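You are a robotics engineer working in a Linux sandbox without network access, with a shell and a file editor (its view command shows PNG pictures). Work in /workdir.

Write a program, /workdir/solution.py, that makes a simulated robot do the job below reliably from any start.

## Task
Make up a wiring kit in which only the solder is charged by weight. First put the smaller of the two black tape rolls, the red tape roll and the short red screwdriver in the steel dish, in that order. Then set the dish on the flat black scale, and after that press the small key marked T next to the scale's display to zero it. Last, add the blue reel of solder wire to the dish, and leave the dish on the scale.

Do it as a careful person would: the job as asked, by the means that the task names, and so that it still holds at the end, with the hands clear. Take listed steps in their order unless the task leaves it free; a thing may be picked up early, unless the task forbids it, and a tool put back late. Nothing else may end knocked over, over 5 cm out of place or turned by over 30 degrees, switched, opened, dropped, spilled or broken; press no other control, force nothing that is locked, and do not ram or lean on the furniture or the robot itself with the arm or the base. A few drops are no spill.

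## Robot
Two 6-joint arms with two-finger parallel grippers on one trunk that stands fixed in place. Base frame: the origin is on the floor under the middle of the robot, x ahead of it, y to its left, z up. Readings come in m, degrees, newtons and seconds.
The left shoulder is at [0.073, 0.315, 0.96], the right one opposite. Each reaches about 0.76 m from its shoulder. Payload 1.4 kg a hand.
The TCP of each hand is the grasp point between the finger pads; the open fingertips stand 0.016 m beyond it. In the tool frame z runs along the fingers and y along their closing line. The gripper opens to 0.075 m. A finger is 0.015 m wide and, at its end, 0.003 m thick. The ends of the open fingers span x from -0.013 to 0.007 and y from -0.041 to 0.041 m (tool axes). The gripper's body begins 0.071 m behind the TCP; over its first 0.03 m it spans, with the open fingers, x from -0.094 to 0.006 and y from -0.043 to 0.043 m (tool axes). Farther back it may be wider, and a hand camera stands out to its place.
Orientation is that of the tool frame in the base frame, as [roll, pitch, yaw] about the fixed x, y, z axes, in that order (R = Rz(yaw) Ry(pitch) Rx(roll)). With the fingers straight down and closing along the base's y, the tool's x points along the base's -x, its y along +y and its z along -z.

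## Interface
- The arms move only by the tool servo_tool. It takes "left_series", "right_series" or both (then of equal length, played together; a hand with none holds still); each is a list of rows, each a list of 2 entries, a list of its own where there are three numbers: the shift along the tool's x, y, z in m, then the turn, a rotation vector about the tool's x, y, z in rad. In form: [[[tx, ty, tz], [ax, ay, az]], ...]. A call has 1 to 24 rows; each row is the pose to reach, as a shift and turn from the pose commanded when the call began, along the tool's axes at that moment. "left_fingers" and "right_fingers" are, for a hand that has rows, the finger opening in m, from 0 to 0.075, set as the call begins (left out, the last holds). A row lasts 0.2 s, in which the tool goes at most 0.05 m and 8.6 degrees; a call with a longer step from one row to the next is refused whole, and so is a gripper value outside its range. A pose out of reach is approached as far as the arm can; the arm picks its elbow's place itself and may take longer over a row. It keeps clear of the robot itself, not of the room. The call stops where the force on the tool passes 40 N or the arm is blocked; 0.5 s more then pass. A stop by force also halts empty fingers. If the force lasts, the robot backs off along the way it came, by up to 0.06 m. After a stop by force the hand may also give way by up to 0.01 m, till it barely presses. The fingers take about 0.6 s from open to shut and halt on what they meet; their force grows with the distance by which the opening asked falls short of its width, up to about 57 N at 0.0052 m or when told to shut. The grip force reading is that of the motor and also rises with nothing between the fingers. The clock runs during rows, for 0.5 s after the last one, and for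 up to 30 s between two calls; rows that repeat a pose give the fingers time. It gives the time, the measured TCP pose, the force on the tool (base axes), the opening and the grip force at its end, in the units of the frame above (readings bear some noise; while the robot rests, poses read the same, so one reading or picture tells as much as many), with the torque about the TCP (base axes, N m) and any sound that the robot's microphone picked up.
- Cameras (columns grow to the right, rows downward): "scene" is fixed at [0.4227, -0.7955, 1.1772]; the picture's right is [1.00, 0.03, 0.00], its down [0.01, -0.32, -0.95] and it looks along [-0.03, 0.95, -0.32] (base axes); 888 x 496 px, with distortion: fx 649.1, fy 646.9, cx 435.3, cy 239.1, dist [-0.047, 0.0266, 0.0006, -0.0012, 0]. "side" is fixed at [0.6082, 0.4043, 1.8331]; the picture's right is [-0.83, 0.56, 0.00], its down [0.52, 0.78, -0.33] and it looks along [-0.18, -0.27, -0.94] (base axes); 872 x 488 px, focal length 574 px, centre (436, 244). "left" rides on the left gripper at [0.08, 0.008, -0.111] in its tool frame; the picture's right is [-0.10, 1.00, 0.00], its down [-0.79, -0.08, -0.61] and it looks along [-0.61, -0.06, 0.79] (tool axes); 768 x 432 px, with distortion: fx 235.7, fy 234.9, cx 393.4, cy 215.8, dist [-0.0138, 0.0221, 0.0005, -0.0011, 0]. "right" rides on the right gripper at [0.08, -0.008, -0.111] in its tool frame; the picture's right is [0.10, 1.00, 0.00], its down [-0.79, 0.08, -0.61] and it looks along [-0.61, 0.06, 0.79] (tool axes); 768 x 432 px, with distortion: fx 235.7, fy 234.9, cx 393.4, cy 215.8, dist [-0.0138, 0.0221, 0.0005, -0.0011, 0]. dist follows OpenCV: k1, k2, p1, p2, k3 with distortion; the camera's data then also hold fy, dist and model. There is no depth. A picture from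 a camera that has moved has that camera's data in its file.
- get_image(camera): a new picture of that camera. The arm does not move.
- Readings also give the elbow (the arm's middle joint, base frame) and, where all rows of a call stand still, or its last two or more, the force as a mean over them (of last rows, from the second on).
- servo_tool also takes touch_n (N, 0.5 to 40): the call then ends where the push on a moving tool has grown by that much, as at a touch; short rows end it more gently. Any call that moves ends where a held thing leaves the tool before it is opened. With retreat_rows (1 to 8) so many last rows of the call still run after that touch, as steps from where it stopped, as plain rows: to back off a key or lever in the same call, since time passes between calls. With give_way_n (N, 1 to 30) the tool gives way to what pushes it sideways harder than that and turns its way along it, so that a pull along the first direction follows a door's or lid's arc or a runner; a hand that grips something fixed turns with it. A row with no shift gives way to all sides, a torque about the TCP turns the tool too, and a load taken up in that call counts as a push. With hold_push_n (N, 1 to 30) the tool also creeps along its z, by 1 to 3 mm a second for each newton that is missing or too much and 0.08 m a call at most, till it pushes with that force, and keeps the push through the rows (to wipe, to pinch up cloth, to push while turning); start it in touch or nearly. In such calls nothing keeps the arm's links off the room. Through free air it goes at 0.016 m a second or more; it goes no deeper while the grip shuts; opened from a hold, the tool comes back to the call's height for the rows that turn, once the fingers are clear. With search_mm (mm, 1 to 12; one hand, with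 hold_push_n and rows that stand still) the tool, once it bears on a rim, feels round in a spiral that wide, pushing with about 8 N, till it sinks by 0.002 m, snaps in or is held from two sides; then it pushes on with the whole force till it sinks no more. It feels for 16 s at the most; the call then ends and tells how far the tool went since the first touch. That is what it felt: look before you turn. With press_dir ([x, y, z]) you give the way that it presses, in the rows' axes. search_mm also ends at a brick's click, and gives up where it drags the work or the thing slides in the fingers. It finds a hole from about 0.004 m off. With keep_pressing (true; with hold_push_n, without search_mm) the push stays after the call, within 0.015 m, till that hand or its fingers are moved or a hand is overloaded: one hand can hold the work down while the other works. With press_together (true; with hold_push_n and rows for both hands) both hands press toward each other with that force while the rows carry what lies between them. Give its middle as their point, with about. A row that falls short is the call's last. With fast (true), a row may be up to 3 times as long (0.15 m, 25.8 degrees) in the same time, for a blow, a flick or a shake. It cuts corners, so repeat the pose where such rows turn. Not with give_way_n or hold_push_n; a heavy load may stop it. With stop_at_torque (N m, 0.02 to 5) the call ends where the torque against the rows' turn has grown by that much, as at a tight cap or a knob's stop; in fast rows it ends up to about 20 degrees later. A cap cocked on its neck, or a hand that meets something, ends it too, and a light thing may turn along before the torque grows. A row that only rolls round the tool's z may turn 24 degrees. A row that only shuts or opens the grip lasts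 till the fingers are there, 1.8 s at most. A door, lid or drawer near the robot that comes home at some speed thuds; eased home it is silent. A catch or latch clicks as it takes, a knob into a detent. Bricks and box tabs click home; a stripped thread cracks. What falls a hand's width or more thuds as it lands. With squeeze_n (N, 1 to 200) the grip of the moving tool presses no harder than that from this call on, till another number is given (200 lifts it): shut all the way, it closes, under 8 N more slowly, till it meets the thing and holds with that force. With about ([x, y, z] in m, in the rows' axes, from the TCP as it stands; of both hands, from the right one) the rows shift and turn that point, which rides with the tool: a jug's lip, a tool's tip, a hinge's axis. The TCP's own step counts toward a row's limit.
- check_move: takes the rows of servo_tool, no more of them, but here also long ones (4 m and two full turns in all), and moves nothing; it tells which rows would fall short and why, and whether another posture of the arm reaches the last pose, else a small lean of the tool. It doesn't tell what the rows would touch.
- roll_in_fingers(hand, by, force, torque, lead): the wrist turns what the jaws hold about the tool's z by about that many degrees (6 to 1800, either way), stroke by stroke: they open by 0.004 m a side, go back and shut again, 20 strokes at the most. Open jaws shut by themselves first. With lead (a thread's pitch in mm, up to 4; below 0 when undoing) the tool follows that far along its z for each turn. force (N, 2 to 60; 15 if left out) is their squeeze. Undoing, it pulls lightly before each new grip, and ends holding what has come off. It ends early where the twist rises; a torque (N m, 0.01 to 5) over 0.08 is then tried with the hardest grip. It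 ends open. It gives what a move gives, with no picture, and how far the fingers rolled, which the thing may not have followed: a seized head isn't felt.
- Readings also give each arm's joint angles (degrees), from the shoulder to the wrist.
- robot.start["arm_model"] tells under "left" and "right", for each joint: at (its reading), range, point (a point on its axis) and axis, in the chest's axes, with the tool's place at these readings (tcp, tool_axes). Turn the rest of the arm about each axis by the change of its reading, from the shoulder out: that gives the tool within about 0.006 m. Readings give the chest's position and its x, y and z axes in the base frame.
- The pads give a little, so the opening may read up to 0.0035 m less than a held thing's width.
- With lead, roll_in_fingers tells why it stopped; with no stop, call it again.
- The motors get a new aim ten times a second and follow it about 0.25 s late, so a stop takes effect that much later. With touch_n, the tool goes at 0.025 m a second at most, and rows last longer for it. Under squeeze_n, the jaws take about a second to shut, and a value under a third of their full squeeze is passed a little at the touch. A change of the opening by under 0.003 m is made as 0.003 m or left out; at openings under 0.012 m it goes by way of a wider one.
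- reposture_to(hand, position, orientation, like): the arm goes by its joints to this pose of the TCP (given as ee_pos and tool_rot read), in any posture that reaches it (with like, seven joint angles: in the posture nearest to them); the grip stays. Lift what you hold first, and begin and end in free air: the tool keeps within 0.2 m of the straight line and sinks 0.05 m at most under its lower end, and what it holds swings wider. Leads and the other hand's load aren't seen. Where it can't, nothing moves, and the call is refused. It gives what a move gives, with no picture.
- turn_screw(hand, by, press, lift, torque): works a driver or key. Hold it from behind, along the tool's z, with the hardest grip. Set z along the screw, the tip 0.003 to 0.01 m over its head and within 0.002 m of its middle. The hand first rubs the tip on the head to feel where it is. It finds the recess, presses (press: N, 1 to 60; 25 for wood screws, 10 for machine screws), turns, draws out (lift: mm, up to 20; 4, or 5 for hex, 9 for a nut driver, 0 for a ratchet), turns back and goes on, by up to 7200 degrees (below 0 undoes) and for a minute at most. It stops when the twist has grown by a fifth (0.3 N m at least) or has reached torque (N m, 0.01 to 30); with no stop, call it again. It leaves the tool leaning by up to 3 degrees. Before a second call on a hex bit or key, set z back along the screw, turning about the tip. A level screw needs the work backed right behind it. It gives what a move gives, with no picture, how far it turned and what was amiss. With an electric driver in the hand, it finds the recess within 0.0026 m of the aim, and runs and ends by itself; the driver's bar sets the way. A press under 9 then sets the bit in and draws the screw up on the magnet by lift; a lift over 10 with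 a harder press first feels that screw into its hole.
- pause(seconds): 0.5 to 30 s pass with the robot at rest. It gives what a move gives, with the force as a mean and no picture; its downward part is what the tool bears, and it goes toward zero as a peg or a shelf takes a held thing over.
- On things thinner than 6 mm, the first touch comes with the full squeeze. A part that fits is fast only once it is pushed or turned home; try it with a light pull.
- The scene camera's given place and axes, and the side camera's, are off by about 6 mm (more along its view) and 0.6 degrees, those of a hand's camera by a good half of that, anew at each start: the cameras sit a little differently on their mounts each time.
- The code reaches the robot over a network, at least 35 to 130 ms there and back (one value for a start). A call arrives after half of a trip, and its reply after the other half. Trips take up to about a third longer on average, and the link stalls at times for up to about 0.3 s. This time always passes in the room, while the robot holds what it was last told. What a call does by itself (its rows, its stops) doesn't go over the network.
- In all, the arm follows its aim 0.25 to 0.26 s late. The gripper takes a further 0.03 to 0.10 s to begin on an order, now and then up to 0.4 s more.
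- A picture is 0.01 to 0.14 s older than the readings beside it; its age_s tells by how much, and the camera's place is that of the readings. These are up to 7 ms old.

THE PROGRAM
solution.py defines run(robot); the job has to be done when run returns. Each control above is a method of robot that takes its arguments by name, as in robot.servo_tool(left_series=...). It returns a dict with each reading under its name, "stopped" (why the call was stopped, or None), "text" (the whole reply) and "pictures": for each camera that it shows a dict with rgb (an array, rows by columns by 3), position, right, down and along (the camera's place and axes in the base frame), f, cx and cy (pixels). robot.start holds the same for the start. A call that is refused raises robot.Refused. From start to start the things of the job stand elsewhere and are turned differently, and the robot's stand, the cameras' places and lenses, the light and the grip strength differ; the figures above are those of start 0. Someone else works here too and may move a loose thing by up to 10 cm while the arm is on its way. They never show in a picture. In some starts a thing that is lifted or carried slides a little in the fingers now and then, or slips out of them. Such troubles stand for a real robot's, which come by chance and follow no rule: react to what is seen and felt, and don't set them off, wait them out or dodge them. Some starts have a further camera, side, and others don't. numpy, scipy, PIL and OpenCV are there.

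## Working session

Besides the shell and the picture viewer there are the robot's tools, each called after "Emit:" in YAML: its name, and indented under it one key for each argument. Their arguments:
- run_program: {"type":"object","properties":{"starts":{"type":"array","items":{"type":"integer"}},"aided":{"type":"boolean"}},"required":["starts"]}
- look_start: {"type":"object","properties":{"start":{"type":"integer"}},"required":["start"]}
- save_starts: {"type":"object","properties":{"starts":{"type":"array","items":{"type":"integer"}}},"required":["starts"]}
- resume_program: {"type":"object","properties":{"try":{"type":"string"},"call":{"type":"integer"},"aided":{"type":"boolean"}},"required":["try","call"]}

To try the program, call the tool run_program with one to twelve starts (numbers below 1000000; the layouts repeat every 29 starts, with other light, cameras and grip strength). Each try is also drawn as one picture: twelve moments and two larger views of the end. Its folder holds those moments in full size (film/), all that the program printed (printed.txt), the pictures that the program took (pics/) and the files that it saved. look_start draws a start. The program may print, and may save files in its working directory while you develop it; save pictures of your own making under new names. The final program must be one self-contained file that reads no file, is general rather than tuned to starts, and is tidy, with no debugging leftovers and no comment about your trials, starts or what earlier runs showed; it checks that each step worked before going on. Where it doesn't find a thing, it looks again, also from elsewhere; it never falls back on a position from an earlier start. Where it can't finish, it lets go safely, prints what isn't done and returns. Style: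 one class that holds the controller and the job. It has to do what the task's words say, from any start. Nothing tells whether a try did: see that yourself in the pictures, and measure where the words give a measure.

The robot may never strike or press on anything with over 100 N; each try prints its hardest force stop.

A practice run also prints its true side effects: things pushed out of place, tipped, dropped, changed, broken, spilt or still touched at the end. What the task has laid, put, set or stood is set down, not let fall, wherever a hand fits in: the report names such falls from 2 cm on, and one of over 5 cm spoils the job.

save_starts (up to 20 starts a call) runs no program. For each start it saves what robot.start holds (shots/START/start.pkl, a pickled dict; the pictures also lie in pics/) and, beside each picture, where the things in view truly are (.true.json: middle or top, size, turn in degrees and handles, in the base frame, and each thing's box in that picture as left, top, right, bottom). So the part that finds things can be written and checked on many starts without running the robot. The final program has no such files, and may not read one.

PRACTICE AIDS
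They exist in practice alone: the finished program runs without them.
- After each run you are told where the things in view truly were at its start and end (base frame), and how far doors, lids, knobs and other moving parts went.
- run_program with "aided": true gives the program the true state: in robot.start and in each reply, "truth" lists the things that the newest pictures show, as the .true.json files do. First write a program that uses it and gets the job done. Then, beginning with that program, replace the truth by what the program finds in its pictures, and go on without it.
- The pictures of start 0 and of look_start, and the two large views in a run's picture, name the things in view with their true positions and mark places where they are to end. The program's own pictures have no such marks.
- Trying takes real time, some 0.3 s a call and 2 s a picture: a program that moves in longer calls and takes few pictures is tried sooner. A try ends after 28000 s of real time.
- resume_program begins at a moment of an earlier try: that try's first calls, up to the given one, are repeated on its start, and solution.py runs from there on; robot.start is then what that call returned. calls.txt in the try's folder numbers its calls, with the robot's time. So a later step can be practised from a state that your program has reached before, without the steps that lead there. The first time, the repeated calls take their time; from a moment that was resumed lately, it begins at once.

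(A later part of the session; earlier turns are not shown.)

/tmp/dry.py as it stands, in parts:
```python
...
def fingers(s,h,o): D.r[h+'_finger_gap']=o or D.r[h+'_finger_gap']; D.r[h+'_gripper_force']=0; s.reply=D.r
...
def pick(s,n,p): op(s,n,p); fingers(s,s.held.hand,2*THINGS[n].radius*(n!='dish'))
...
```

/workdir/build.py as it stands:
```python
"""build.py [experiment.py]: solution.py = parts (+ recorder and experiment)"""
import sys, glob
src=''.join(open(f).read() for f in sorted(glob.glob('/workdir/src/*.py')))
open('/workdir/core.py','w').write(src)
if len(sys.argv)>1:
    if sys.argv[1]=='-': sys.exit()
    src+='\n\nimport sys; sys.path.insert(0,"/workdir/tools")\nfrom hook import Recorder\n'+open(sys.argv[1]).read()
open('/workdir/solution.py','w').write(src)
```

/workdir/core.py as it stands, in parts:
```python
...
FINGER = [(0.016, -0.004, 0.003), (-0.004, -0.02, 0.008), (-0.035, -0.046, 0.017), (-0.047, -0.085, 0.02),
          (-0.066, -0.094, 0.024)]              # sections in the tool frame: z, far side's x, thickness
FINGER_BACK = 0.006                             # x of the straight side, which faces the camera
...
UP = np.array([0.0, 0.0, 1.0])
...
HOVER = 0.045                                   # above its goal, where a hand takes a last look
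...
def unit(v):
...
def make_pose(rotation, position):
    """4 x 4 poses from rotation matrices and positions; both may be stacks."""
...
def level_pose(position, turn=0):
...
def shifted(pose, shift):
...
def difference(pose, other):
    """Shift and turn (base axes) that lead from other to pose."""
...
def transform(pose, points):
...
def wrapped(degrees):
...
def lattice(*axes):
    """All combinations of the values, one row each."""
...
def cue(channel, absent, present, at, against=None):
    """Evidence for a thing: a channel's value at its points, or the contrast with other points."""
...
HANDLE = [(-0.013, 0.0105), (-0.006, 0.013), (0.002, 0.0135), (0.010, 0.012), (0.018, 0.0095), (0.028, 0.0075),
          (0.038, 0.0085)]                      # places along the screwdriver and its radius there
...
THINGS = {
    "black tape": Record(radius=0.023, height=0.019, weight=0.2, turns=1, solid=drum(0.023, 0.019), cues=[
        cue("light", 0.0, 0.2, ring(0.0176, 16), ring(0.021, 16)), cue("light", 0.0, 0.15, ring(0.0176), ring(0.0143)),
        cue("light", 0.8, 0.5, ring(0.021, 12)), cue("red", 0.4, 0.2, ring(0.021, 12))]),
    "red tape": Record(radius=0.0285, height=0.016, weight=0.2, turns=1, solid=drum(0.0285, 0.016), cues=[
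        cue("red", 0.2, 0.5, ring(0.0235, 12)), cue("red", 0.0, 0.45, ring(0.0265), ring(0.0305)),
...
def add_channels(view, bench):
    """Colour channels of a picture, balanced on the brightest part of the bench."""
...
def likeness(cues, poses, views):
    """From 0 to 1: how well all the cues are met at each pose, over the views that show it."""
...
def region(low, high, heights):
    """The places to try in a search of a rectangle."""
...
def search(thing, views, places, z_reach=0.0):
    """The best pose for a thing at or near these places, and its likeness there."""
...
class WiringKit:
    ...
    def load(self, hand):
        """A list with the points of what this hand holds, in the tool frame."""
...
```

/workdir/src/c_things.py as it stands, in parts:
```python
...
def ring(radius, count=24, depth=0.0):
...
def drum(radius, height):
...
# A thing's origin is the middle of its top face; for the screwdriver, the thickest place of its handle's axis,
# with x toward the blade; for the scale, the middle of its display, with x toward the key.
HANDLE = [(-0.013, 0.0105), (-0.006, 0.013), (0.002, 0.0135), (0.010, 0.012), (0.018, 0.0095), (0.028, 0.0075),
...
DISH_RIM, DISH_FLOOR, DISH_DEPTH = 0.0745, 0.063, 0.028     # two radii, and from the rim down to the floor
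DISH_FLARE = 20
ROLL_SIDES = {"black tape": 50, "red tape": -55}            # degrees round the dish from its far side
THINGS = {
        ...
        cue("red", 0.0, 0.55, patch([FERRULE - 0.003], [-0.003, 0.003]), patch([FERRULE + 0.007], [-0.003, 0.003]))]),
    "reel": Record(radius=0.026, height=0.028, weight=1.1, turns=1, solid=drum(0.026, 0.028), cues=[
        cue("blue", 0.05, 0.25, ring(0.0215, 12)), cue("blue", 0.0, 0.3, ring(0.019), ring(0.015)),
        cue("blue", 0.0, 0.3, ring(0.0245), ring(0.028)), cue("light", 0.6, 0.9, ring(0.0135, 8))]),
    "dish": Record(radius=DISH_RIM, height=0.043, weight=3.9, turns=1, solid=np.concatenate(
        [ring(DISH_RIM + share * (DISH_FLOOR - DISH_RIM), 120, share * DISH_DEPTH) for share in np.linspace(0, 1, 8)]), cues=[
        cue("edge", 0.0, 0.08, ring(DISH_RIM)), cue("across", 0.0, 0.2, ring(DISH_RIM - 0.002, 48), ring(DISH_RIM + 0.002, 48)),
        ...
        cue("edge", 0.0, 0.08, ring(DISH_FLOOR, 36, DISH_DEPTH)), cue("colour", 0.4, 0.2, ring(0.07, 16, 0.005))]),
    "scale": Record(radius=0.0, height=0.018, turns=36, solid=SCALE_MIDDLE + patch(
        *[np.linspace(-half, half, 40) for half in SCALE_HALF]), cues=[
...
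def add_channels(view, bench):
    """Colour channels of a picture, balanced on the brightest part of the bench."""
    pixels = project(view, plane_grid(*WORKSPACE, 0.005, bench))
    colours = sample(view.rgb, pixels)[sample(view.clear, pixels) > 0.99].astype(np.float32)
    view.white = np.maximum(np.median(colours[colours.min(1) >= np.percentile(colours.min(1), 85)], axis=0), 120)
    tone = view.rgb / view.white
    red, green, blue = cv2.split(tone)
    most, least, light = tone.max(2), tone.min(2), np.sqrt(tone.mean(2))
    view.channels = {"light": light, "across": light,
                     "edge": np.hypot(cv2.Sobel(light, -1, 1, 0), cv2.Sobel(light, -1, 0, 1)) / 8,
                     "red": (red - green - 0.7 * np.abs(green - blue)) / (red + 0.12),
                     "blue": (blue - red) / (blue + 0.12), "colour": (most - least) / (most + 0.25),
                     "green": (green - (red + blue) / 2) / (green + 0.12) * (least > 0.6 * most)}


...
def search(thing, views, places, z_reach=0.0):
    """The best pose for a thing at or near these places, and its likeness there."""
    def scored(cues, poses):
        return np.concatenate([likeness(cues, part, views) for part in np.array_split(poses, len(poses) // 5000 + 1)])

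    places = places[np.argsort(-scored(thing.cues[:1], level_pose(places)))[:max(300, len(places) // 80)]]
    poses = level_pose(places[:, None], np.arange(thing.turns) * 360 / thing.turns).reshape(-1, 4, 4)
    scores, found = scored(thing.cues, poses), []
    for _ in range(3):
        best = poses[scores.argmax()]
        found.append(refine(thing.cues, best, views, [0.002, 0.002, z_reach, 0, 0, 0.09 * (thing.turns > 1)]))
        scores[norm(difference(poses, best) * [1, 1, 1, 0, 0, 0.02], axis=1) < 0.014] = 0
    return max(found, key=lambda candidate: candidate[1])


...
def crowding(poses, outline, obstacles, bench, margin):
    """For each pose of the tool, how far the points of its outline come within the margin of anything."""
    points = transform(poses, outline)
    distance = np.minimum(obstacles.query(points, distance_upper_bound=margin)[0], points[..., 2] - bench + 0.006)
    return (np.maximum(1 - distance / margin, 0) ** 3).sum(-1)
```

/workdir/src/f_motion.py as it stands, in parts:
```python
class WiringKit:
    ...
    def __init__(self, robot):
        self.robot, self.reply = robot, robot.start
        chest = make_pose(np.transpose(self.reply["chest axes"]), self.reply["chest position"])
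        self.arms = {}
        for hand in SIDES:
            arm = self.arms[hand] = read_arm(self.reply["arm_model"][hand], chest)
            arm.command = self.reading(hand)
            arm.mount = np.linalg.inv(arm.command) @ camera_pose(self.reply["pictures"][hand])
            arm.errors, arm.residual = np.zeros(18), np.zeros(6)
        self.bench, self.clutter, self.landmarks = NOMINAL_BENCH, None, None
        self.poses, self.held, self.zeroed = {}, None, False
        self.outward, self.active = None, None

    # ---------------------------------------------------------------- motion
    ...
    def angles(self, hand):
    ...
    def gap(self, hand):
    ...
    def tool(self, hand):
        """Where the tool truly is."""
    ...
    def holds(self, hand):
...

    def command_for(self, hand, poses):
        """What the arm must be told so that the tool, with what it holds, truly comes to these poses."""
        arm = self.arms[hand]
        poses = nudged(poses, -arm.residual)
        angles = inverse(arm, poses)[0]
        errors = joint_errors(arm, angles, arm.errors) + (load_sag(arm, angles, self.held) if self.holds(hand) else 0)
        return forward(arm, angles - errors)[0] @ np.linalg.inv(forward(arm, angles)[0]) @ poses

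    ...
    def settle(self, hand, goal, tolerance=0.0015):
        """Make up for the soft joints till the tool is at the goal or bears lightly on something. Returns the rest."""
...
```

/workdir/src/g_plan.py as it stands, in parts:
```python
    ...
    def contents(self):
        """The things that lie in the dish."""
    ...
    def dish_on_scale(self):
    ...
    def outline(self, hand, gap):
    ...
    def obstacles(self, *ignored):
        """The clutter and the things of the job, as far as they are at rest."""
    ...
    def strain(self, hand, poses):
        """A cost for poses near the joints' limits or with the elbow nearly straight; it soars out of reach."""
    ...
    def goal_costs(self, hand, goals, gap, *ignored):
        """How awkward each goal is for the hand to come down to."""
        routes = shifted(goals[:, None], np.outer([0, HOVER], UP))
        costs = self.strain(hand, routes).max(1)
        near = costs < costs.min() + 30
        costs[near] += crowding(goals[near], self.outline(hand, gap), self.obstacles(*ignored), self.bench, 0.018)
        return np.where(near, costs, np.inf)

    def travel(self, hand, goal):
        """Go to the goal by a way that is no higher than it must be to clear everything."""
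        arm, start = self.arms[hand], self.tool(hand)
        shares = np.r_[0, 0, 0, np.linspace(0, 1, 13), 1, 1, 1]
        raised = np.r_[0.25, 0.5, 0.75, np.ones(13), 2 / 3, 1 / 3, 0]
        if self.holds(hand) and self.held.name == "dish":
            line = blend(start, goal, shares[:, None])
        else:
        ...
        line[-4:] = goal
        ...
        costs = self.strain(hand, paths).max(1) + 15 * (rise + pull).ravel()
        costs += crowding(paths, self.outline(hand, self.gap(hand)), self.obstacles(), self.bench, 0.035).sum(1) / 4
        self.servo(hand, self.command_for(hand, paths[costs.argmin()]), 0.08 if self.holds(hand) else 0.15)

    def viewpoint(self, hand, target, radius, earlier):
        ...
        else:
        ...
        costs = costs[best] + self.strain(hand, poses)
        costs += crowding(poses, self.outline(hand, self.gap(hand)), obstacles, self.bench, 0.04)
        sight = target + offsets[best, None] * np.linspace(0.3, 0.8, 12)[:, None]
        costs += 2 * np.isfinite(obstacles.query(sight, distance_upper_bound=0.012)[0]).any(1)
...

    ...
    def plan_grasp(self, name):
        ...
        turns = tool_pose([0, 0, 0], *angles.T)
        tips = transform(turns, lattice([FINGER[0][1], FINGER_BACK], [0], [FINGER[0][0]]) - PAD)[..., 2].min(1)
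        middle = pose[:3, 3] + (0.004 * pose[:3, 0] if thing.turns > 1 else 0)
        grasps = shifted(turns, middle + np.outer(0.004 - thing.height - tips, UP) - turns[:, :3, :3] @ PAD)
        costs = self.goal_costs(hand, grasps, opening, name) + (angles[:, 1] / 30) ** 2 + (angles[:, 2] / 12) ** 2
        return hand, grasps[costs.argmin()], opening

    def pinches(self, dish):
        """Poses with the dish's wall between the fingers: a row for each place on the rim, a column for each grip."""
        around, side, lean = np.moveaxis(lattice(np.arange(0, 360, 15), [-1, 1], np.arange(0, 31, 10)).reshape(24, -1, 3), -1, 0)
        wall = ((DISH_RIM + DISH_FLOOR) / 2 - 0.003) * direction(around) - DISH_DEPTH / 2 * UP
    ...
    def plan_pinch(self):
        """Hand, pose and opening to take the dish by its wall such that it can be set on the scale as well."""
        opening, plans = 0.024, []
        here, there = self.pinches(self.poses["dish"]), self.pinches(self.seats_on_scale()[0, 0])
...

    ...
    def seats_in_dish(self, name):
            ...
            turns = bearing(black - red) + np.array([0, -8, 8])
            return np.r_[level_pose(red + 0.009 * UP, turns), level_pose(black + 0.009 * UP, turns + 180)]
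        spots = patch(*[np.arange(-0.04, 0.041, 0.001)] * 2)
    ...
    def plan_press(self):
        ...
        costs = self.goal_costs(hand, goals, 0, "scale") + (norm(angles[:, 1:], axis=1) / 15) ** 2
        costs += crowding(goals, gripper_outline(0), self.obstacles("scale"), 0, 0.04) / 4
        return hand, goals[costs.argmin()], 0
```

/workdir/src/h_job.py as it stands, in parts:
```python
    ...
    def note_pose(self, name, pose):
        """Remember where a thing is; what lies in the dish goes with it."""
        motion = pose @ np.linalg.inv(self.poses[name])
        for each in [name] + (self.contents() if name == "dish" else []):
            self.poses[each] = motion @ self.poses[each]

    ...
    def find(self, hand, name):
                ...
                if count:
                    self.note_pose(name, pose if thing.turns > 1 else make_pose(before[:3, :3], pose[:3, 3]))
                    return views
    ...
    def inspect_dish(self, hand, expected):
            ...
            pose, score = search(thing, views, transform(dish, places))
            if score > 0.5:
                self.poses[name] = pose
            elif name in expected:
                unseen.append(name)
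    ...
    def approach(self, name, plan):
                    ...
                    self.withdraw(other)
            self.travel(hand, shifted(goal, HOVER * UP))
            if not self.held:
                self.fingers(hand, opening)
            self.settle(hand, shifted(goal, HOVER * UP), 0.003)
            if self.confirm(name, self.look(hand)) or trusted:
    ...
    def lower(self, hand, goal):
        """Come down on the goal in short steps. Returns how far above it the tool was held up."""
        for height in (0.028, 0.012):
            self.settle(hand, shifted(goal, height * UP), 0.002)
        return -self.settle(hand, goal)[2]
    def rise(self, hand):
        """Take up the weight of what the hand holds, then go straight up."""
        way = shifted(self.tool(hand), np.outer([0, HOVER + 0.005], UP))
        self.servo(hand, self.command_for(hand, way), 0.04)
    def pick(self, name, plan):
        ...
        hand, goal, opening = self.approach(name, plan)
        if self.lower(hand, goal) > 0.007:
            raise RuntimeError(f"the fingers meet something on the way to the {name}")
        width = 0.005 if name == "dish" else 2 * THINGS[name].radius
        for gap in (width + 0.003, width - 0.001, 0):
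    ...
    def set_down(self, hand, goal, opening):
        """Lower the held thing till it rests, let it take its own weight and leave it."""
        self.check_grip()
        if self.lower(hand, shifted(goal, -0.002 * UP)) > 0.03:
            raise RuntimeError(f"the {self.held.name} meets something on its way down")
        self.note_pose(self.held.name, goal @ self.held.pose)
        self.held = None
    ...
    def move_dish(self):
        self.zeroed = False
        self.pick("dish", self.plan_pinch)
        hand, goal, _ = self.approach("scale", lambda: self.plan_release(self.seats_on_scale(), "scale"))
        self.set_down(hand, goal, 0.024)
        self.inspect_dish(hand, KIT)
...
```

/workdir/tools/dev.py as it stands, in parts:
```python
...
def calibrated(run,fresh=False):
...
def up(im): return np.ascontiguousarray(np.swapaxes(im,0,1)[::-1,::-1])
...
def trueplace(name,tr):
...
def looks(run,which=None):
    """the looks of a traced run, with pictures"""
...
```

View /workdir/view/a.png

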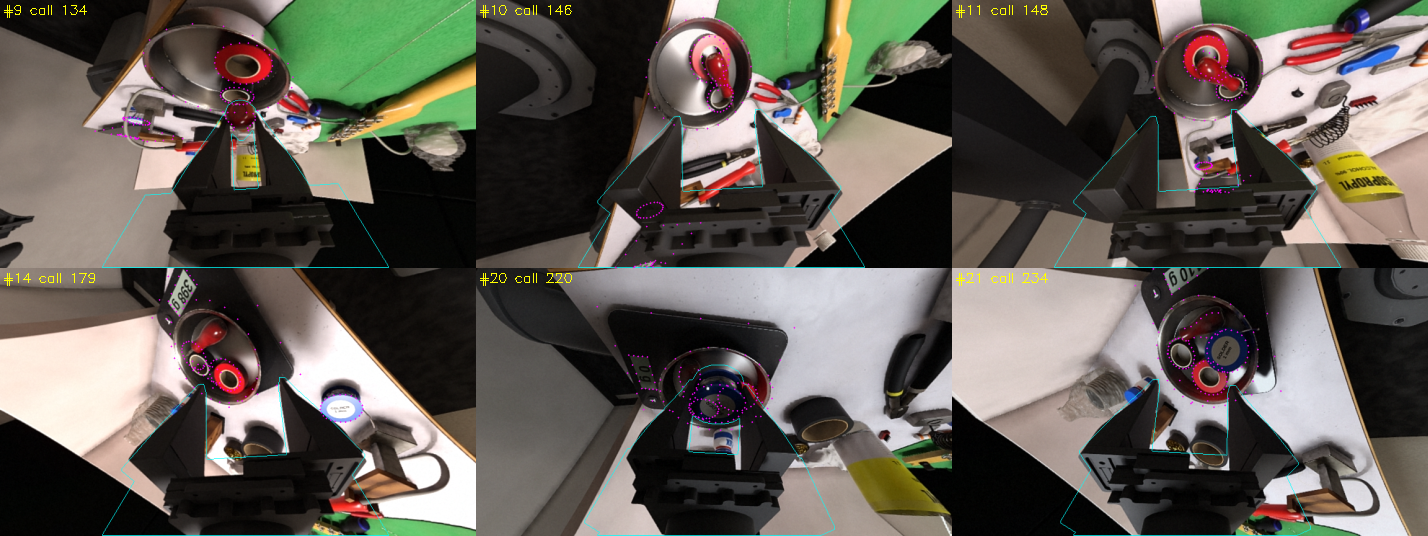

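```bash
cd /workdir; cat > /tmp/pack.py <<'E'
import sys; sys.path[:0]=['/workdir/tools']
from dev import *
from scipy.optimize import minimize
import json,glob
t=json.load(open(sorted(glob.glob('/workdir/shots/0/pics/*side*.true.json')+glob.glob('/workdir/shots/0/*side*.true.json'))[0]))
for x in (t if isinstance(t,list) else t['things']):
    if any(w in x['name'] for w in('short','reel','dish','tape')): print({k:v for k,v in x.items() if k!='box'})
S=np.array([(-0.016,0.003),(-0.0085,0.0105)]+HANDLE[1:]+[(0.041,0.004),(0.05,0.003),(0.06,0.003),(0.07,0.003),(0.074,0.002)])
R=np.array([.023,.0285,.026])
def cl(p):
    c=p[:6].reshape(3,2); s=p[6:8]+np.outer(S[:,0],[np.cos(p[8]*20),np.sin(p[8]*20)])
    h=np.interp(S[:,0],[0,0.074],[0.0135,0.004])
    out=[0.063-norm(c,axis=1)-R+p[9], (0.063+h*0.41-norm(s,axis=1))*0.925-S[:,1]+p[9]]
    out+=[[norm(c[i]-c[j])-R[i]-R[j] for i in range(3) for j in range(i)]]
    out+=[norm(s-c[i],axis=1)-R[i]-S[:,1] for i in range(3)]
    return np.concatenate(out)-p[9]
res=[]; rng=np.random.default_rng(0)
for k in range(300):
    p=np.r_[rng.uniform(-.04,.04,8),rng.uniform(0,.32),0]
    r=minimize(lambda p:-p[9],p,constraints={'type':'ineq','fun':cl},method='SLSQP',options=dict(maxiter=200,ftol=1e-9))
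    if r.success: res.append(r.x)
res.sort(key=lambda p:-p[9]); last=9
for p in res:
    if last-p[9]>0.0002:
        last=p[9]; print((p[:8]*1e3).round(),np.degrees(p[8]*20)%360//1,(p[9]*1e3).round(1))
    if p[9]<-0.002: break
E
python3 /tmp/pack.py
```

```text
{'name': 'insulating tape', 'centre': [0.543, 0.308, 0.786], 'size': [0.046, 0.046, 0.019], 'yaw': -90.0, 'tilt': 0, 'foot_top_z': [0.776, 0.795]}
{'name': 'steel parts dish', 'centre': [0.424, 0.327, 0.783], 'size': [0.15, 0.146, 0.042], 'yaw': -92.0, 'tilt': 2, 'foot_top_z': [0.758, 0.807]}
{'name': 'insulating tape', 'centre': [0.552, 0.295, 0.768], 'size': [0.057, 0.057, 0.016], 'yaw': -90.0, 'tilt': 0, 'foot_top_z': [0.76, 0.776]}
{'name': 'short screwdriver', 'centre': [0.732, 0.303, 0.77], 'size': [0.027, 0.027, 0.094], 'yaw': -99.0, 'tilt': 83, 'foot_top_z': [0.747, 0.793]}
{'name': 'solder reel', 'centre': [0.458, 0.009, 0.783], 'size': [0.061, 0.052, 0.046], 'yaw': -106.0, 'tilt': 0, 'foot_top_z': [0.76, 0.806]}
[-33.  23. -16. -31.  21.  31.  51.  -3.] 233.0 5.1
[-40.   5.  32. -14.   3.  37. -36. -36.] 348.0 3.9
[-15.  37.   4. -34.  33.  16. -41. -30.] 92.0 3.6
[-13.  38.  33.   9.  -2. -37. -48.  17.] 283.0 3.2
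[ 40.   0. -31.  15.  -8. -36.   0.  49.] 283.0 1.2
[ 16. -37.  24.  24. -31.  20. -44. -20.] 10.0 0.9
[-26. -30.  32. -13. -32.  19.   6.  48.] 264.0 0.6
[-19.  35.  33. -10. -15. -34. -38.  -2.] 18.0 -1.0
[ 31.  26. -19.  28.  -1. -37.  33. -10.] 171.0 -1.4
[-38. -14.  33. -10. -21.  31.  -7. -32.] 76.0 -1.7
[ 27. -29. -34.  -0.  33.  17.  -4.  33.] 276.0 -1.9
[ -9. -12.   5.  34.  36.  -7. -50. -10.] 315.0 -3.1
```

```bash
cd /workdir; ls start0/pics runs/014_start19 | head -30; python3 - <<'E'
import cv2
a=cv2.imread('/workdir/start0/pics/000_scene.png'); b=cv2.imread('/workdir/start0/pics/000_side.png')
import numpy as np
cv2.imwrite('/workdir/view/a.png',np.vstack([a[:,:872],b]))
E
```

```text
runs/014_start19:
calls.txt
film
film.png
log.pkl
log.txt
looks.pkl
pics
printed.txt
solution.py
stock.pkl

start0/pics:
000_left.json
000_left.png
000_right.json
000_right.png
000_scene.json
000_scene.png
000_side.json
000_side.png
```

View /workdir/view/a.png

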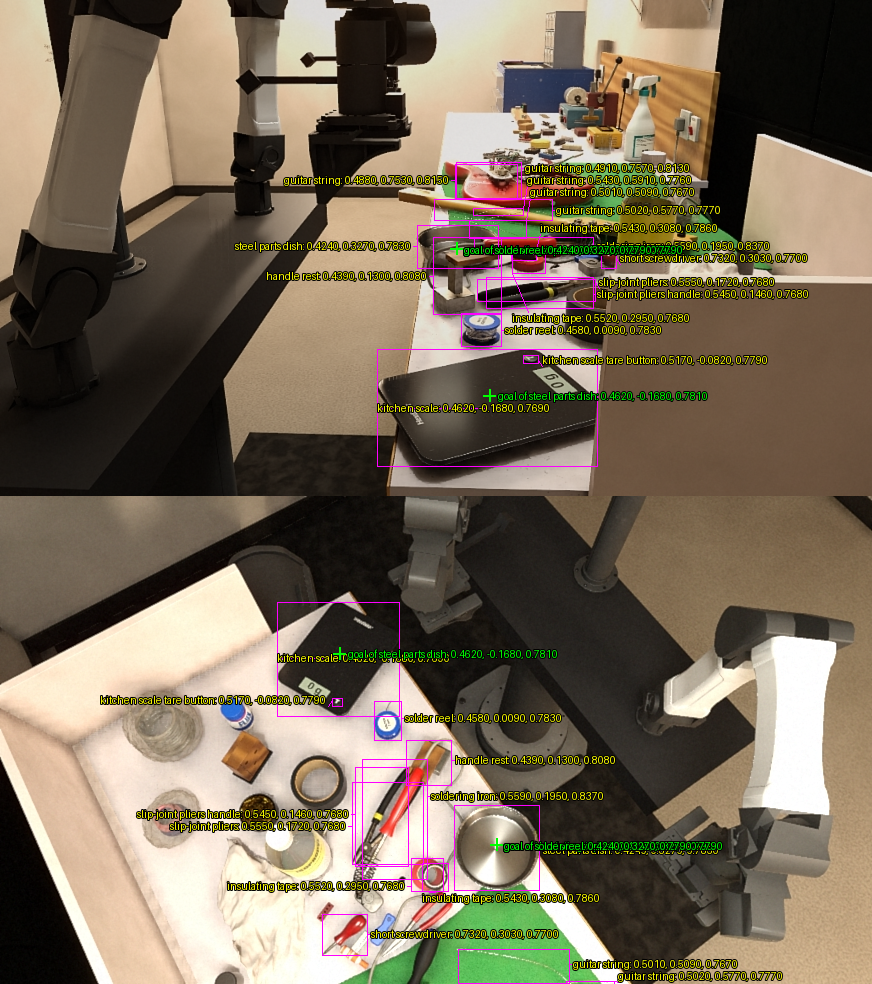

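```bash
cd /workdir; cat > tools/sd.py <<'E'
import sys; sys.path[:0]=['/workdir/tools']
from dev import *
# sd.py run : true bulb place against the estimate through the screwdriver step
run=sys.argv[1]; L=pickle.load(open(f'/workdir/runs/{run}/log.pkl','rb')); Ls=pickle.load(open(f'/workdir/runs/{run}/looks.pkl','rb'))
def bulb(tr):
    t=tr['short screwdriver']; return np.array(t['centre']),t['yaw'],t['tilt']
for i,v in enumerate(Ls):
    c,y,t=bulb(v['truth']); p=v['poses']['screwdriver'] if not(v['held'] and v['held'].name=='screwdriver') else v['tool']@v['held'].pose
    est=p[:3,3]+0.028*p[:3,0]
    red=np.array(v['truth']['red tape']['centre'])
    print(i,v['call'],v['truth']['short screwdriver']['call'],'held' if v['held'] else '','est-true (own axes)',(est-c)@p[:3,:3]*1e3,'tilt',t,'true centre - true red',(c-red)@p[:3,:3]*1e3,'est red-true',(v['poses']['red tape'][:3,3]-red)@p[:3,:3]*1e3) if 6<i<13 else 0
E
for r in 0 19 1 3; do python3 tools/sd.py 014_start$r; echo; done; python3 tools/calls.py 014_start19 left 131 146 short | cut -c1-200
```

```text
7 116 116  est-true (own axes) [-11.7   5.5  -3.6] tilt 83 true centre - true red [ 300.6 -103.7  -15. ] est red-true [-9.6  2.3  4. ]
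8 126 126  est-true (own axes) [-11.7   5.5  -3.6] tilt 83 true centre - true red [ 300.6 -103.7  -15. ] est red-true [-10.3   1.8   4. ]
9 139 139 held est-true (own axes) [-9.4 -3.6  1.8] tilt 82 true centre - true red [30.  -0.3 55.2] est red-true [-7.5 -7.2  4. ]
10 151 151  est-true (own axes) [-16.5  -6.5  -5. ] tilt 85 true centre - true red [36.8 -1.2 18. ] est red-true [-7.8 -7.7  4. ]
11 153 153  est-true (own axes) [-16.5  -6.5  -5. ] tilt 85 true centre - true red [36.8 -1.2 18. ] est red-true [-7.8 -7.7  4. ]
12 157 157  est-true (own axes) [-5.1 -6.  -2.9] tilt 85 true centre - true red [36.8  0.7 18. ] est red-true [-7.2 -7.7  4. ]

7 108 108  est-true (own axes) [-15.5  20.6  -2.2] tilt 83 true centre - true red [ 297.5 -106.5  -15. ] est red-true [-15.6  10.3   3.6]
8 114 114  est-true (own axes) [-15.5  20.6  -2.2] tilt 83 true centre - true red [ 297.5 -106.5  -15. ] est red-true [-14.3  10.1   3.5]
9 134 134 held est-true (own axes) [-18.7  -5.1   2.7] tilt 82 true centre - true red [31.6  1.4 55. ] est red-true [-17.1  -3.5   3.5]
10 146 146  est-true (own axes) [-27.7  -4.   -6.5] tilt 84 true centre - true red [39.8 -1.1 19. ] est red-true [-15.9  -5.1   3.5]
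11 148 148  est-true (own axes) [-27.7  -4.   -6.5] tilt 84 true centre - true red [39.8 -1.1 19. ] est red-true [-15.9  -5.1   3.5]
12 152 152  est-true (own axes) [-14.5   0.   -4.5] tilt 84 true centre - true red [39.6 -4.1 19. ] est red-true [-16.8  -2.1   3.5]

7 116 116  est-true (own axes) [-6.9  7.5 -1.3] tilt 83 true centre - true red [ 300.3 -101.6  -15. ] est red-true [-6.6  4.   6.2]
8 121 121  est-true (own axes) [-6.9  7.5 -1.3] tilt 83 true centre - true red [ 300.3 -101.6  -15. ] est red-true [-6.1  4.3  6.1]
9 134 134 held est-true (own axes) [-7.7 -1.3  3.5] tilt 82 true centre - true red [28.3 -1.  58. ] est red-true [-7.1 -2.5  6.1]
10 152 152  est-true (own axes) [-14.3  -6.   -3.9] tilt 86 true centre - true red [35.3  3.5 19. ] est red-true [-7.  -2.5  6.1]
11 154 154  est-true (own axes) [-14.3  -6.   -3.9] tilt 86 true centre - true red [35.3  3.5 19. ] est red-true [-7.  -2.5  6.1]
12 158 158  est-true (own axes) [-4.3  0.1 -1.5] tilt 86 true centre - true red [35.4  1.6 19. ] est red-true [-7.9 -2.7  6.1]

7 106 106  est-true (own axes) [-7.6  9.7  0.6] tilt 83 true centre - true red [ 297.5 -106.6  -15. ] est red-true [-3.6  5.1  6.6]
8 110 110  est-true (own axes) [-7.6  9.7  0.6] tilt 83 true centre - true red [ 297.5 -106.6  -15. ] est red-true [-6.   4.2  6.6]
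9 128 128 held est-true (own axes) [-12.9  -3.9   4.6] tilt 83 true centre - true red [34.2  0.8 59. ] est red-true [-6.5 -3.4  6.6]
10 139 139  est-true (own axes) [-22.1 -11.2  -2.4] tilt 84 true centre - true red [43.4  6.1 18. ] est red-true [-6.6 -5.1  6.6]
11 142 142  est-true (own axes) [-22.1 -11.2  -2.4] tilt 84 true centre - true red [43.4  6.1 18. ] est red-true [-6.6 -5.1  6.6]
12 148 148  est-true (own axes) [-8.3 -0.6  0. ] tilt 84 true centre - true red [43.8  2.2 18. ] est red-true [-6.5 -3.3  6.6]

131 17 d [-105.   110.4   67.2] [  2.8   7.5 -24.4] at [552.7 350.6 881. ] [30.1 -7.8] q [33.8 86.4 29.  77.6] Fz -0.3 g 0.0245 [0.579, 0.343, 0.856] t76  
132 16 d [-116.    57.5  -34.7] [ -2.   -3.2 -23. ] at [417.9 361.1 858.2] [ 27.4 -21.1] q [ 13.4 121.8  22.   60. ] Fz -0.6 g 0.0245 [0.442, 0.341, 0.84] t82  
133 1 d [ 4.8 -0.5 -0.1] [-0.3 -0.6  0.1] at [422.7 360.6 857.8] [ 27.8 -21.3] q [ 14.1 121.3  21.2  59.5] Fz -0.3 g 0.0245 [0.447, 0.341, 0.84] t82  
135 3 d [ -1.6  -0.6 -19.2] [ 0.  -0.1  0.1] at [426.8 361.7 842.6] [ 28.5 -21.2] q [ 16.2 122.8  16.7  59.5] Fz 1.8 g 0.0245 [0.452, 0.342, 0.825] t83  
136 1 d [-5.5 -1.9 -3.8] [-0.1  0.7  0.1] at [421.5 358.  837. ] [ 27.9 -21.3] q [ 16.2 124.1  15.9  59.6] Fz 0.9 g 0.0245 [0.446, 0.338, 0.819] t82  
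137 2 d [ -0.2   2.  -14.4] [ 0.1  0.  -0. ] at [421.5 359.4 825. ] [ 28.1 -21.2] q [ 18.  125.2  13.   59.6] Fz 1.6 g 0.0245 [0.447, 0.338, 0.807] t82  
138 1 d [-0.1  0.6 -2.5] [ 0.   0.1 -0.2] at [420.3 359.  822.1] [ 27.9 -21.6] q [ 18.4 125.5  12.6  59.3] Fz 2.0 g 0.0245 [0.445, 0.337, 0.805] t82  
139 2 d [  1.5   1.1 -11.7] [0.3 0.  0.1] at [428.6 359.4 819.6] [ 29.2 -21.7] q [ 19.4 125.5   9.8  58.6] Fz 5.2 g 0.0245 [0.454, 0.337, 0.803] t84  
140 2 d [-6.8  0.3 -9.1] [0.3 1.9 0.3] at [428.5 358.6 818.6] [ 29.1 -22. ] q [ 19.7 125.5   9.8  58.3] Fz 8.7 g 0.0245 [0.454, 0.337, 0.803] t85  
141 5 d [11.7 -2.2 20.7] [-1.  -3.6 -0.6] at [428.6 358.  820.2] [ 29.2 -22.4] q [ 19.5 125.4  10.1  57.9] Fz -1.1 g 0.0245 [0.454, 0.337, 0.804] t85  
142 1 d [0. 0. 0.] [0. 0. 0.] at [428.  358.3 819.9] [ 29.  -22.3] q [ 19.5 125.4  10.3  57.9] Fz 0.7 g 0.0364 [0.452, 0.334, 0.804] t84  
143 9 d [-0.4  0.  51.7] [-0.3  0.1 -0.2] at [424.3 357.2 863.8] [ 28.5 -22.6] q [ 13.4 121.1  21.5  57.9] Fz -2.8 g 0.0364 [0.452, 0.334, 0.804] t84  
144 1 d [0. 0. 0.] [0. 0. 0.] at [424.2 357.2 864. ] [ 28.4 -22.6] q [ 13.4 121.   21.6  57.9] Fz -2.8 g 0.0749 [0.452, 0.334, 0.804] t84  
145 14 d [-35.5 -58.9 -13.4] [ 48.    5.5 -10.7] at [403.6 302.7 902.3] [23.4 14. ] q [  7.1 120.7  31.1 109.6] Fz -0.1 g 0.0749 [0.452, 0.334, 0.804] t84  
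```

```bash
cd /workdir; python3 build.py -; ls runs; ls runs/009_start1 runs/014_start0; cat > /tmp/wire.py <<'E'
import sys; sys.path[:0]=['/workdir/tools']
from dev import *
W=np.linspace([0.029,-0.0017,0.003],[0.038,-0.010,0.018],6)
nrm=np.array([0.67,0.74,0])
data=[]
if not os.path.exists('/tmp/wire.pkl'):
    for run in ['009_start1','009_start3','009_start9','009_start12','009_start19','014_start0']:
        try: R,k,V=calibrated('/workdir/runs/'+run)
        except Exception as e: print(run,'fail',repr(e)); continue
        tp=trueplace('reel',R.truth); V=[v for v in V if norm(v.pose[:2,3]-tp[:2])<0.3]
        for v in V: add_channels(v,0.76)
        pose,s=search(THINGS['reel'],V,region(tp[:2]-.04,tp[:2]+.04,[0.788]),0.003)
        for v in V: v.channels={'light':v.channels['light']}; del v.rgb
        data.append((run,pose,V,R.truth['solder reel']['yaw']-14)); print(run,len(V),s)
    pickle.dump(data,open('/tmp/wire.pkl','wb'))
data=pickle.load(open('/tmp/wire.pkl','rb'))
sets={'two':[cue('light',0,0.08,W+s*0.0025*nrm,W) for s in(-1,1)],
 'ridge':[cue('ridge',0.02,0.12,W)],
 'ridge2':[cue('ridge',0.02,0.12,W[:3]),cue('ridge',0.02,0.12,W[3:])],
 'ridgec':[cue('ridge',0,0.08,W,W+s*0.005*nrm) for s in(-1,1)],
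 'edgec':[cue('edge',0,0.03,W,W+s*0.005*nrm) for s in(-1,1)],
}
for run,pose,V,ty in data:
    for v in V:
        l=v.channels['light']; v.channels['ridge']=cv2.dilate(np.abs(l-cv2.medianBlur(l,5)),np.ones((2,2)))
        v.channels['edge']=np.hypot(cv2.Sobel(l, -1, 1, 0), cv2.Sobel(l, -1, 0, 1)) / 8
    ys=np.arange(0,360,2.); out=[]
    for n,c in sets.items():
        sc=likeness(c,level_pose(pose[:3,3],ys),V); b=ys[sc.argmax()]
        out.append(f'{n} {wrapped(b-ty):.0f} {sc.max():.2f}/{sc[abs(wrapped(ys-b))>20].max():.2f}')
    print(run,' | '.join(out))
E
python3 /tmp/wire.py
```

```text
003_start0
004_start0
004_start2
004_start3
004_start9
005_start0
005_start7
006_start0
007_start0
008_start1
008_start12
008_start19
008_start25
008_start3
008_start9
009_start1
009_start12
009_start19
009_start3
009_start9
010_start0
010_start19
011_start0
012_start0
013_start0
014_start0
014_start1
014_start19
014_start3
runs/009_start1:
cal.pkl
calls.txt
film
film.png
found.pkl
log.pkl
log.txt
pics
printed.txt
solution.py
views.pkl
vol.pkl

runs/014_start0:
calls.txt
film
film.png
log.pkl
log.txt
looks.pkl
pics
printed.txt
solution.py
stock.pkl
009_start1 12 0.8767915043435851
009_start3 13 0.8909722680902362
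009_start9 13 0.8825046201916307
009_start12 12 0.9110980804280936
009_start19 12 0.8515811772807994
014_start0 12 0.9118428511454599
009_start1 two 0 0.77/0.35 | ridge 0 0.81/0.29 | ridge2 0 0.81/0.28 | ridgec 0 0.88/0.26 | edgec 0 0.89/0.36
009_start3 two 0 0.68/0.34 | ridge 0 0.72/0.25 | ridge2 0 0.72/0.25 | ridgec 0 0.72/0.29 | edgec 0 0.81/0.35
009_start9 two 2 0.59/0.38 | ridge 2 0.73/0.28 | ridge2 2 0.72/0.28 | ridgec 2 0.69/0.29 | edgec 2 0.68/0.35
009_start12 two 6 0.41/0.39 | ridge 0 0.81/0.36 | ridge2 0 0.81/0.36 | ridgec 0 0.77/0.36 | edgec 0 0.49/0.48
009_start19 two 9 0.46/0.31 | ridge 5 0.67/0.28 | ridge2 5 0.66/0.27 | ridgec 5 0.71/0.26 | edgec 7 0.68/0.33
014_start0 two 0 0.59/0.35 | ridge 0 0.86/0.36 | ridge2 0 0.86/0.36 | ridgec 0 0.73/0.31 | edgec 0 0.66/0.33
```

```bash
cd /workdir; python3 - <<'E'
import re
def sub(f,a,b,n=1):
    s=open(f).read(); assert s.count(a)>=1,(f,a); s=s.replace(a,b) if n==0 else s.replace(a,b,n); open(f,'w').write(s)
C='src/c_things.py'; G='src/g_plan.py'; H='src/h_job.py'; F='src/f_motion.py'; B='src/b_camera.py'
# reel wire, dish base, scale radius
sub(C,"with x toward the blade; for the scale, the middle of its display, with x toward the key.","with x toward the blade; for the scale, the middle of its display, with x toward the key. The reel's x points\n# to where the stiff end of its wire stands out.")
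sub(C,"DISH_FLARE = 20\n","DISH_HEIGHT, DISH_FLARE = 0.043, 20\nWIRE = np.linspace([0.029, -0.0017, 0.003], [0.038, -0.010, 0.018], 15)\n")
sub(C,"turns=1, solid=drum(0.026, 0.028), cues=[","turns=1, solid=np.r_[drum(0.026, 0.028), WIRE], cues=[")
sub(C,"""height=0.043, weight=3.9, turns=1, solid=np.concatenate(
        [ring(DISH_RIM + share * (DISH_FLOOR - DISH_RIM), 120, share * DISH_DEPTH) for share in np.linspace(0, 1, 8)]), cues=[""",
"""height=DISH_HEIGHT, weight=3.9, turns=1, solid=np.concatenate(
        [ring(DISH_RIM + share * (DISH_FLOOR - DISH_RIM), 120, share * DISH_DEPTH) for share in np.linspace(0, 1, 8)]
        + [ring(share * DISH_FLOOR, 150, DISH_HEIGHT) for share in (0.3, 0.65, 1)]), cues=[""")
sub(C,'"scale": Record(radius=0.0,','"scale": Record(radius=0.06,')
sub(C,"""                     "red": (red""","""                     "thin": cv2.dilate(np.abs(light - cv2.medianBlur(light, 5)), np.ones((2, 2))),
                     "red": (red""")
sub(C,"""    return max(found, key=lambda candidate: candidate[1])
""","""    pose, score = max(found, key=lambda candidate: candidate[1])
    if thing is THINGS["reel"]:
        poses = level_pose(pose[:3, 3], np.arange(0, 360, 3))
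        pose = poses[likeness([cue("thin", 0.02, 0.12, WIRE)], poses, views).argmax()]
    return pose, score
""")
sub(C,'''    """For each pose of the tool, how far the points of its outline come within the margin of anything."""''','''    """For each pose of the tool and each point of its outline, how far it comes within the margin of anything."""''')
sub(C,"return (np.maximum(1 - distance / margin, 0) ** 3).sum(-1)","return np.maximum(1 - distance / margin, 0) ** 3")
# motion
sub(F,"        self.outward, self.active = None, None\n","        self.outward, self.active, self.failed = None, None, []\n")
sub(F,'''    def command_for(self''','''    def above(self, hand, poses, height):
        """The poses so much higher: straight up with a load, else along the fingers' faces."""
        across = poses[..., :3, 1] * (not self.holds(hand))
        way = UP - across * across[..., 2:]
        return shifted(poses, height * way / way[..., 2:])

    def command_for(self''')
# planning
sub(G,'''        routes = shifted(goals[:, None], np.outer([0, HOVER], UP))
        costs = self.strain(hand, routes).max(1)
        near = costs < costs.min() + 30
        costs[near] += crowding(goals[near], self.outline(hand, gap), self.obstacles(*ignored), self.bench, 0.018)
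''','''        costs = np.maximum(self.strain(hand, goals), self.strain(hand, self.above(hand, goals, HOVER)))
        for failed in self.failed:
            costs += 3 * np.exp(-(norm(difference(goals, failed) * [20, 20, 20, 2, 2, 2], axis=1)) ** 2)
        near = costs < costs.min() + 30
        costs[near] += crowding(goals[near], self.outline(hand, gap), self.obstacles(*ignored), self.bench, 0.018).sum(1)
''')
sub(G,'''        costs += crowding(paths, self.outline(hand, self.gap(hand)), self.obstacles(), self.bench, 0.035).sum(1) / 4
''','''        closeness = crowding(paths, self.outline(hand, self.gap(hand)), self.obstacles(), self.bench, 0.04)
        costs += (3 * closeness.max(2) + closeness.sum(2) / 8).sum(1)
''')
sub(G,"obstacles, self.bench, 0.04)\n","obstacles, self.bench, 0.04).sum(1)\n")
sub(G,"""self.obstacles("scale"), 0, 0.04) / 4""","""self.obstacles("scale"), 0, 0.04).sum(1) / 4""")
sub(G,"lattice([FINGER[0][1], FINGER_BACK], [0], [FINGER[0][0]])","lattice([FINGER[0][1], FINGER_BACK], [-opening / 2, opening / 2], [FINGER[0][0]])")
sub(G,'''(angles[:, 2] / 12) ** 2
''','''(angles[:, 2] / 12) ** 2
        if name == "reel":
            wire = transform(np.linalg.inv(grasps) @ pose, WIRE)
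            room = np.maximum(thing.radius - np.abs(wire[..., 1]), wire[..., 0] - FINGER_BACK).min(1)
            costs += (np.maximum(0.02 - room, 0) / 0.005) ** 2
''')
sub(G,"opening, plans = 0.024, []","opening, plans = 0.03, []")
sub(G,'''            return np.r_[level_pose(red + 0.009 * UP, turns), level_pose(black + 0.009 * UP, turns + 180)]''',
'''            rest = 0.003 * unit(red - black)
            return np.r_[level_pose(red + rest + 0.013 * UP, turns), level_pose(black + 0.013 * UP, turns + 180)]''')
# job
sub(H,'''        """Remember where a thing is; what lies in the dish goes with it."""
        motion = pose @ np.linalg.inv(self.poses[name])
        for each in [name] + (self.contents() if name == "dish" else []):
''','''        """Remember where a thing is; what it carries goes with it."""
        motion = pose @ np.linalg.inv(self.poses[name])
        carries = name == "dish" or name == "scale" and self.dish_on_scale()
        for each in {name, "dish", *self.contents()} if carries else {name}:
''')
sub(H,"pose if thing.turns > 1 else make_pose(before[:3, :3], pose[:3, 3])",'make_pose(before[:3, :3], pose[:3, 3]) if name == "dish" else pose')
sub(H,'''            if score > 0.5:
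                self.poses[name] = pose
            elif name in expected:''','''            if score > 0.45:
                self.poses[name] = pose
            elif score < 0.35 and name in expected:''')
sub(H,"            self.travel(hand, shifted(goal, HOVER * UP))\n            if not","            self.travel(hand, self.above(hand, goal, HOVER))\n            if not")
sub(H,"self.settle(hand, shifted(goal, HOVER * UP), 0.003)","self.settle(hand, self.above(hand, goal, HOVER), 0.003)")
sub(H,"self.settle(hand, shifted(goal, height * UP), 0.002)","self.settle(hand, self.above(hand, goal, height), 0.002)")
sub(H,'''then go straight up."""
        way = shifted(self.tool(hand), np.outer([0, HOVER + 0.005], UP))''','''then go up."""
        way = np.array([self.above(hand, self.tool(hand), height) for height in (0, HOVER + 0.005)])''')
sub(H,'''        if self.lower(hand, goal) > 0.007:
''','''        self.zeroed &= name == "reel" or "reel" in self.contents()
        if self.lower(hand, goal) > 0.007:
            self.failed.append(goal)
''')
sub(H,"width = 0.005 if","width = 0.009 if")
sub(H,'''            self.fingers(hand, opening)
            raise RuntimeError(f"the fingers missed''','''            self.failed.append(goal)
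            self.fingers(hand, opening)
            raise RuntimeError(f"the fingers missed''')
sub(H,'''        if self.lower(hand, shifted(goal, -0.002 * UP)) > 0.03:
            raise RuntimeError(f"the {self.held.name} meets something on its way down")
''','''        short = self.lower(hand, shifted(goal, -0.002 * UP))
        if short > 0.03 and not any(norm(failed[:3, 3] - goal[:3, 3]) < 0.03 for failed in self.failed[-2:]):
            self.failed.append(goal)
            raise RuntimeError(f"the {self.held.name} meets something on its way down")
        if short > 0.003:
            self.settle(hand, shifted(goal, (short - 0.001) * UP))
''')
sub(H,'''        self.zeroed = False
        self.pick("dish"''','''        self.pick("dish"''')
sub(H,"self.set_down(hand, goal, 0.024)","self.set_down(hand, goal, 0.03)")
E
python3 build.py - && cat tools/dry.sh && cat tools/dry.py | head -50
```

```text
python3 /tmp/dry.py runs/$1 2>&1 | grep  'plan\|REACH\|PRINT\|Err\|look' | sed 's/ \+/ /g; s/res=.*//; s/0\.\([0-9]\{3\}\)[0-9]/.\1/g'| cut -c1-150 | awk '/look/{printf " %s",$7; next}{printf "\n%s",$0}'
import sys; sys.path[:0]=['/workdir/tools']
from dev import *; import tracer
run=sys.argv[1]
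R,k0,V=calibrated(run)
D=Dry(R.start); D.log=[]; D.truth={}; t0=time.time(); D.note=lambda *a: print(f'{time.time()-t0:.0f}s',*a) if 'settle' not in a[0] and 'fingers' not in a[0] else 0
K=WiringKit; core.STIFFNESS=1e9
def look(s,h):
    a=s.arms[h]; a.view=V[0]; return Record(pose=s.tool(h)@a.mount,support=0,angles=s.angles(h))
K.look=look; K.confirm=lambda *a:True; K.grips=lambda *a:True
def fingers(s,h,o): D.r[h+'_finger_gap']=o or D.r[h+'_finger_gap']; D.r[h+'_gripper_force']=0; s.reply=D.r
K.fingers=fingers
op=K.pick
def pick(s,n,p): op(s,n,p); fingers(s,s.held.hand,2*THINGS[n].radius*(n!='dish'))

def find(s,h,n):
    W=[]
    for i in range(2): s.travel(h,s.viewpoint(h,s.poses[n][:3,3],THINGS[n].radius,W)); W.append(s.look(h))
K.find=find
K.survey=lambda s,v:V; K.inspect_dish=lambda s,h,e:s.find(h,'dish'); core.shows_zero=lambda *a:True
def cal(s,v):
    s.landmarks=k0.landmarks
    for h in SIDES: s.park(h); s.arms[h].view=V[0]
K.calibrate=cal
F=os.path.abspath(run+'/found2.pkl'); memo=pickle.load(open(F,'rb')) if os.path.exists(F) else {}; osr=core.search
def srch(t,*a):
    n=[k for k in THINGS if THINGS[k] is t][0]
    if n not in memo: memo[n]=osr(t,*a); pickle.dump(memo,open(F,'wb'))
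    return memo[n]
core.search=srch
os.chdir('/tmp'); tracer.install(K,D,vars(core))
k=K(D); k.work()
pickle.dump(D.path,open('/tmp/path.pkl','wb'))
```

```bash
cd /workdir; cp tools/dry.py /tmp/dry.py; rm -f runs/009_start*/found2.pkl; (bash tools/dry.sh 009_start3 > /tmp/d3.txt &  bash tools/dry.sh 009_start12 > /tmp/d12.txt; wait); cat /tmp/d3.txt /tmp/d12.txt; python3 - <<'E'
import pickle,numpy as np
P=pickle.load(open('/tmp/path.pkl','rb'))
print(len(P))
E
```

```text
43s plan_grasp black tape -> left (.484,.216,.792 h-60 lean8 tilt-0) .066  q3=78
43s plan_release <(36, 4, 4)> -> left (.398,.219,.792 h-20 lean8 tilt-0) .057  q3=106 q3=94 q3=98
44s plan_grasp red tape -> left (.491,.204,.775 h-60 lean16 tilt0) .075  q3=85
45s plan_release <(36, 4, 4)> -> left (.367,.265,.794 h-90 lean16 tilt-0) .068  q3=119 q3=107 q3=98
46s plan_grasp screwdriver -> left (.642,.206,.776 h13 lean30 tilt5) .047  q3=50
46s plan_release <(6, 4, 4)> -> left (.364,.265,.812 h-55 lean30 tilt5) .038  q3=126 q3=107 q3=98
48s plan_pinch -> right (.308,.192,.793 h119 lean13 tilt20) .030  q3=69
48s plan_release <(6, 36, 4, 4)> scale -> right (.338,-.319,.808 h99 lean13 tilt20) .020  q3=144 q3=116 q3=90
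50s plan_press -> right (.447,-.205,.791 h60 lean0 tilt-0) 0  q3=83 q3=91 q3=72
51s plan_grasp reel -> right (.351,-.083,.773 h40 lean16 tilt0) .072  q3=113
51s plan_release <(36, 4, 4)> -> right (.375,-.325,.807 h30 lean16 tilt0) .063  q3=120 q3=116 q3=90
53s PRINT The wiring kit is made up.
43s plan_grasp black tape -> left (.552,.247,.790 h-70 lean8 tilt0) .066  q3=47
43s plan_release <(36, 4, 4)> -> left (.466,.254,.791 h-20 lean8 tilt-0) .057  q3=86 q3=73 q3=104
44s plan_grasp red tape -> left (.559,.234,.774 h-60 lean16 tilt0) .075  q3=57
45s plan_release <(36, 4, 4)> -> left (.435,.301,.793 h-90 lean16 tilt0) .068  q3=100 q3=73 q3=104
45s plan_grasp screwdriver -> left (.708,.231,.777 h12 lean42 tilt9) .047  q3=44
46s plan_release <(6, 4, 4)> -> left (.432,.303,.812 h-39 lean42 tilt9) .038  q3=119 q3=73 q3=104
47s plan_pinch -> left (.366,.277,.792 h74 lean33 tilt16) .030  q3=145
47s plan_release <(6, 36, 4, 4)> scale -> left (.420,-.141,.812 h34 lean33 tilt16) .020  q3=54 q3=51 q3=55
48s plan_press -> right (.414,-.305,.795 h-105 lean0 tilt0) 0  q3=109 q3=129 q3=102
49s plan_grasp reel -> right (.500,-.022,.774 h50 lean16 tilt-0) .072  q3=51
49s plan_release <(36, 4, 4)> -> right (.429,-.201,.811 h7 lean16 tilt-0) .063  q3=103 q3=68 q3=68
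50s PRINT The wiring kit is made up.778
```

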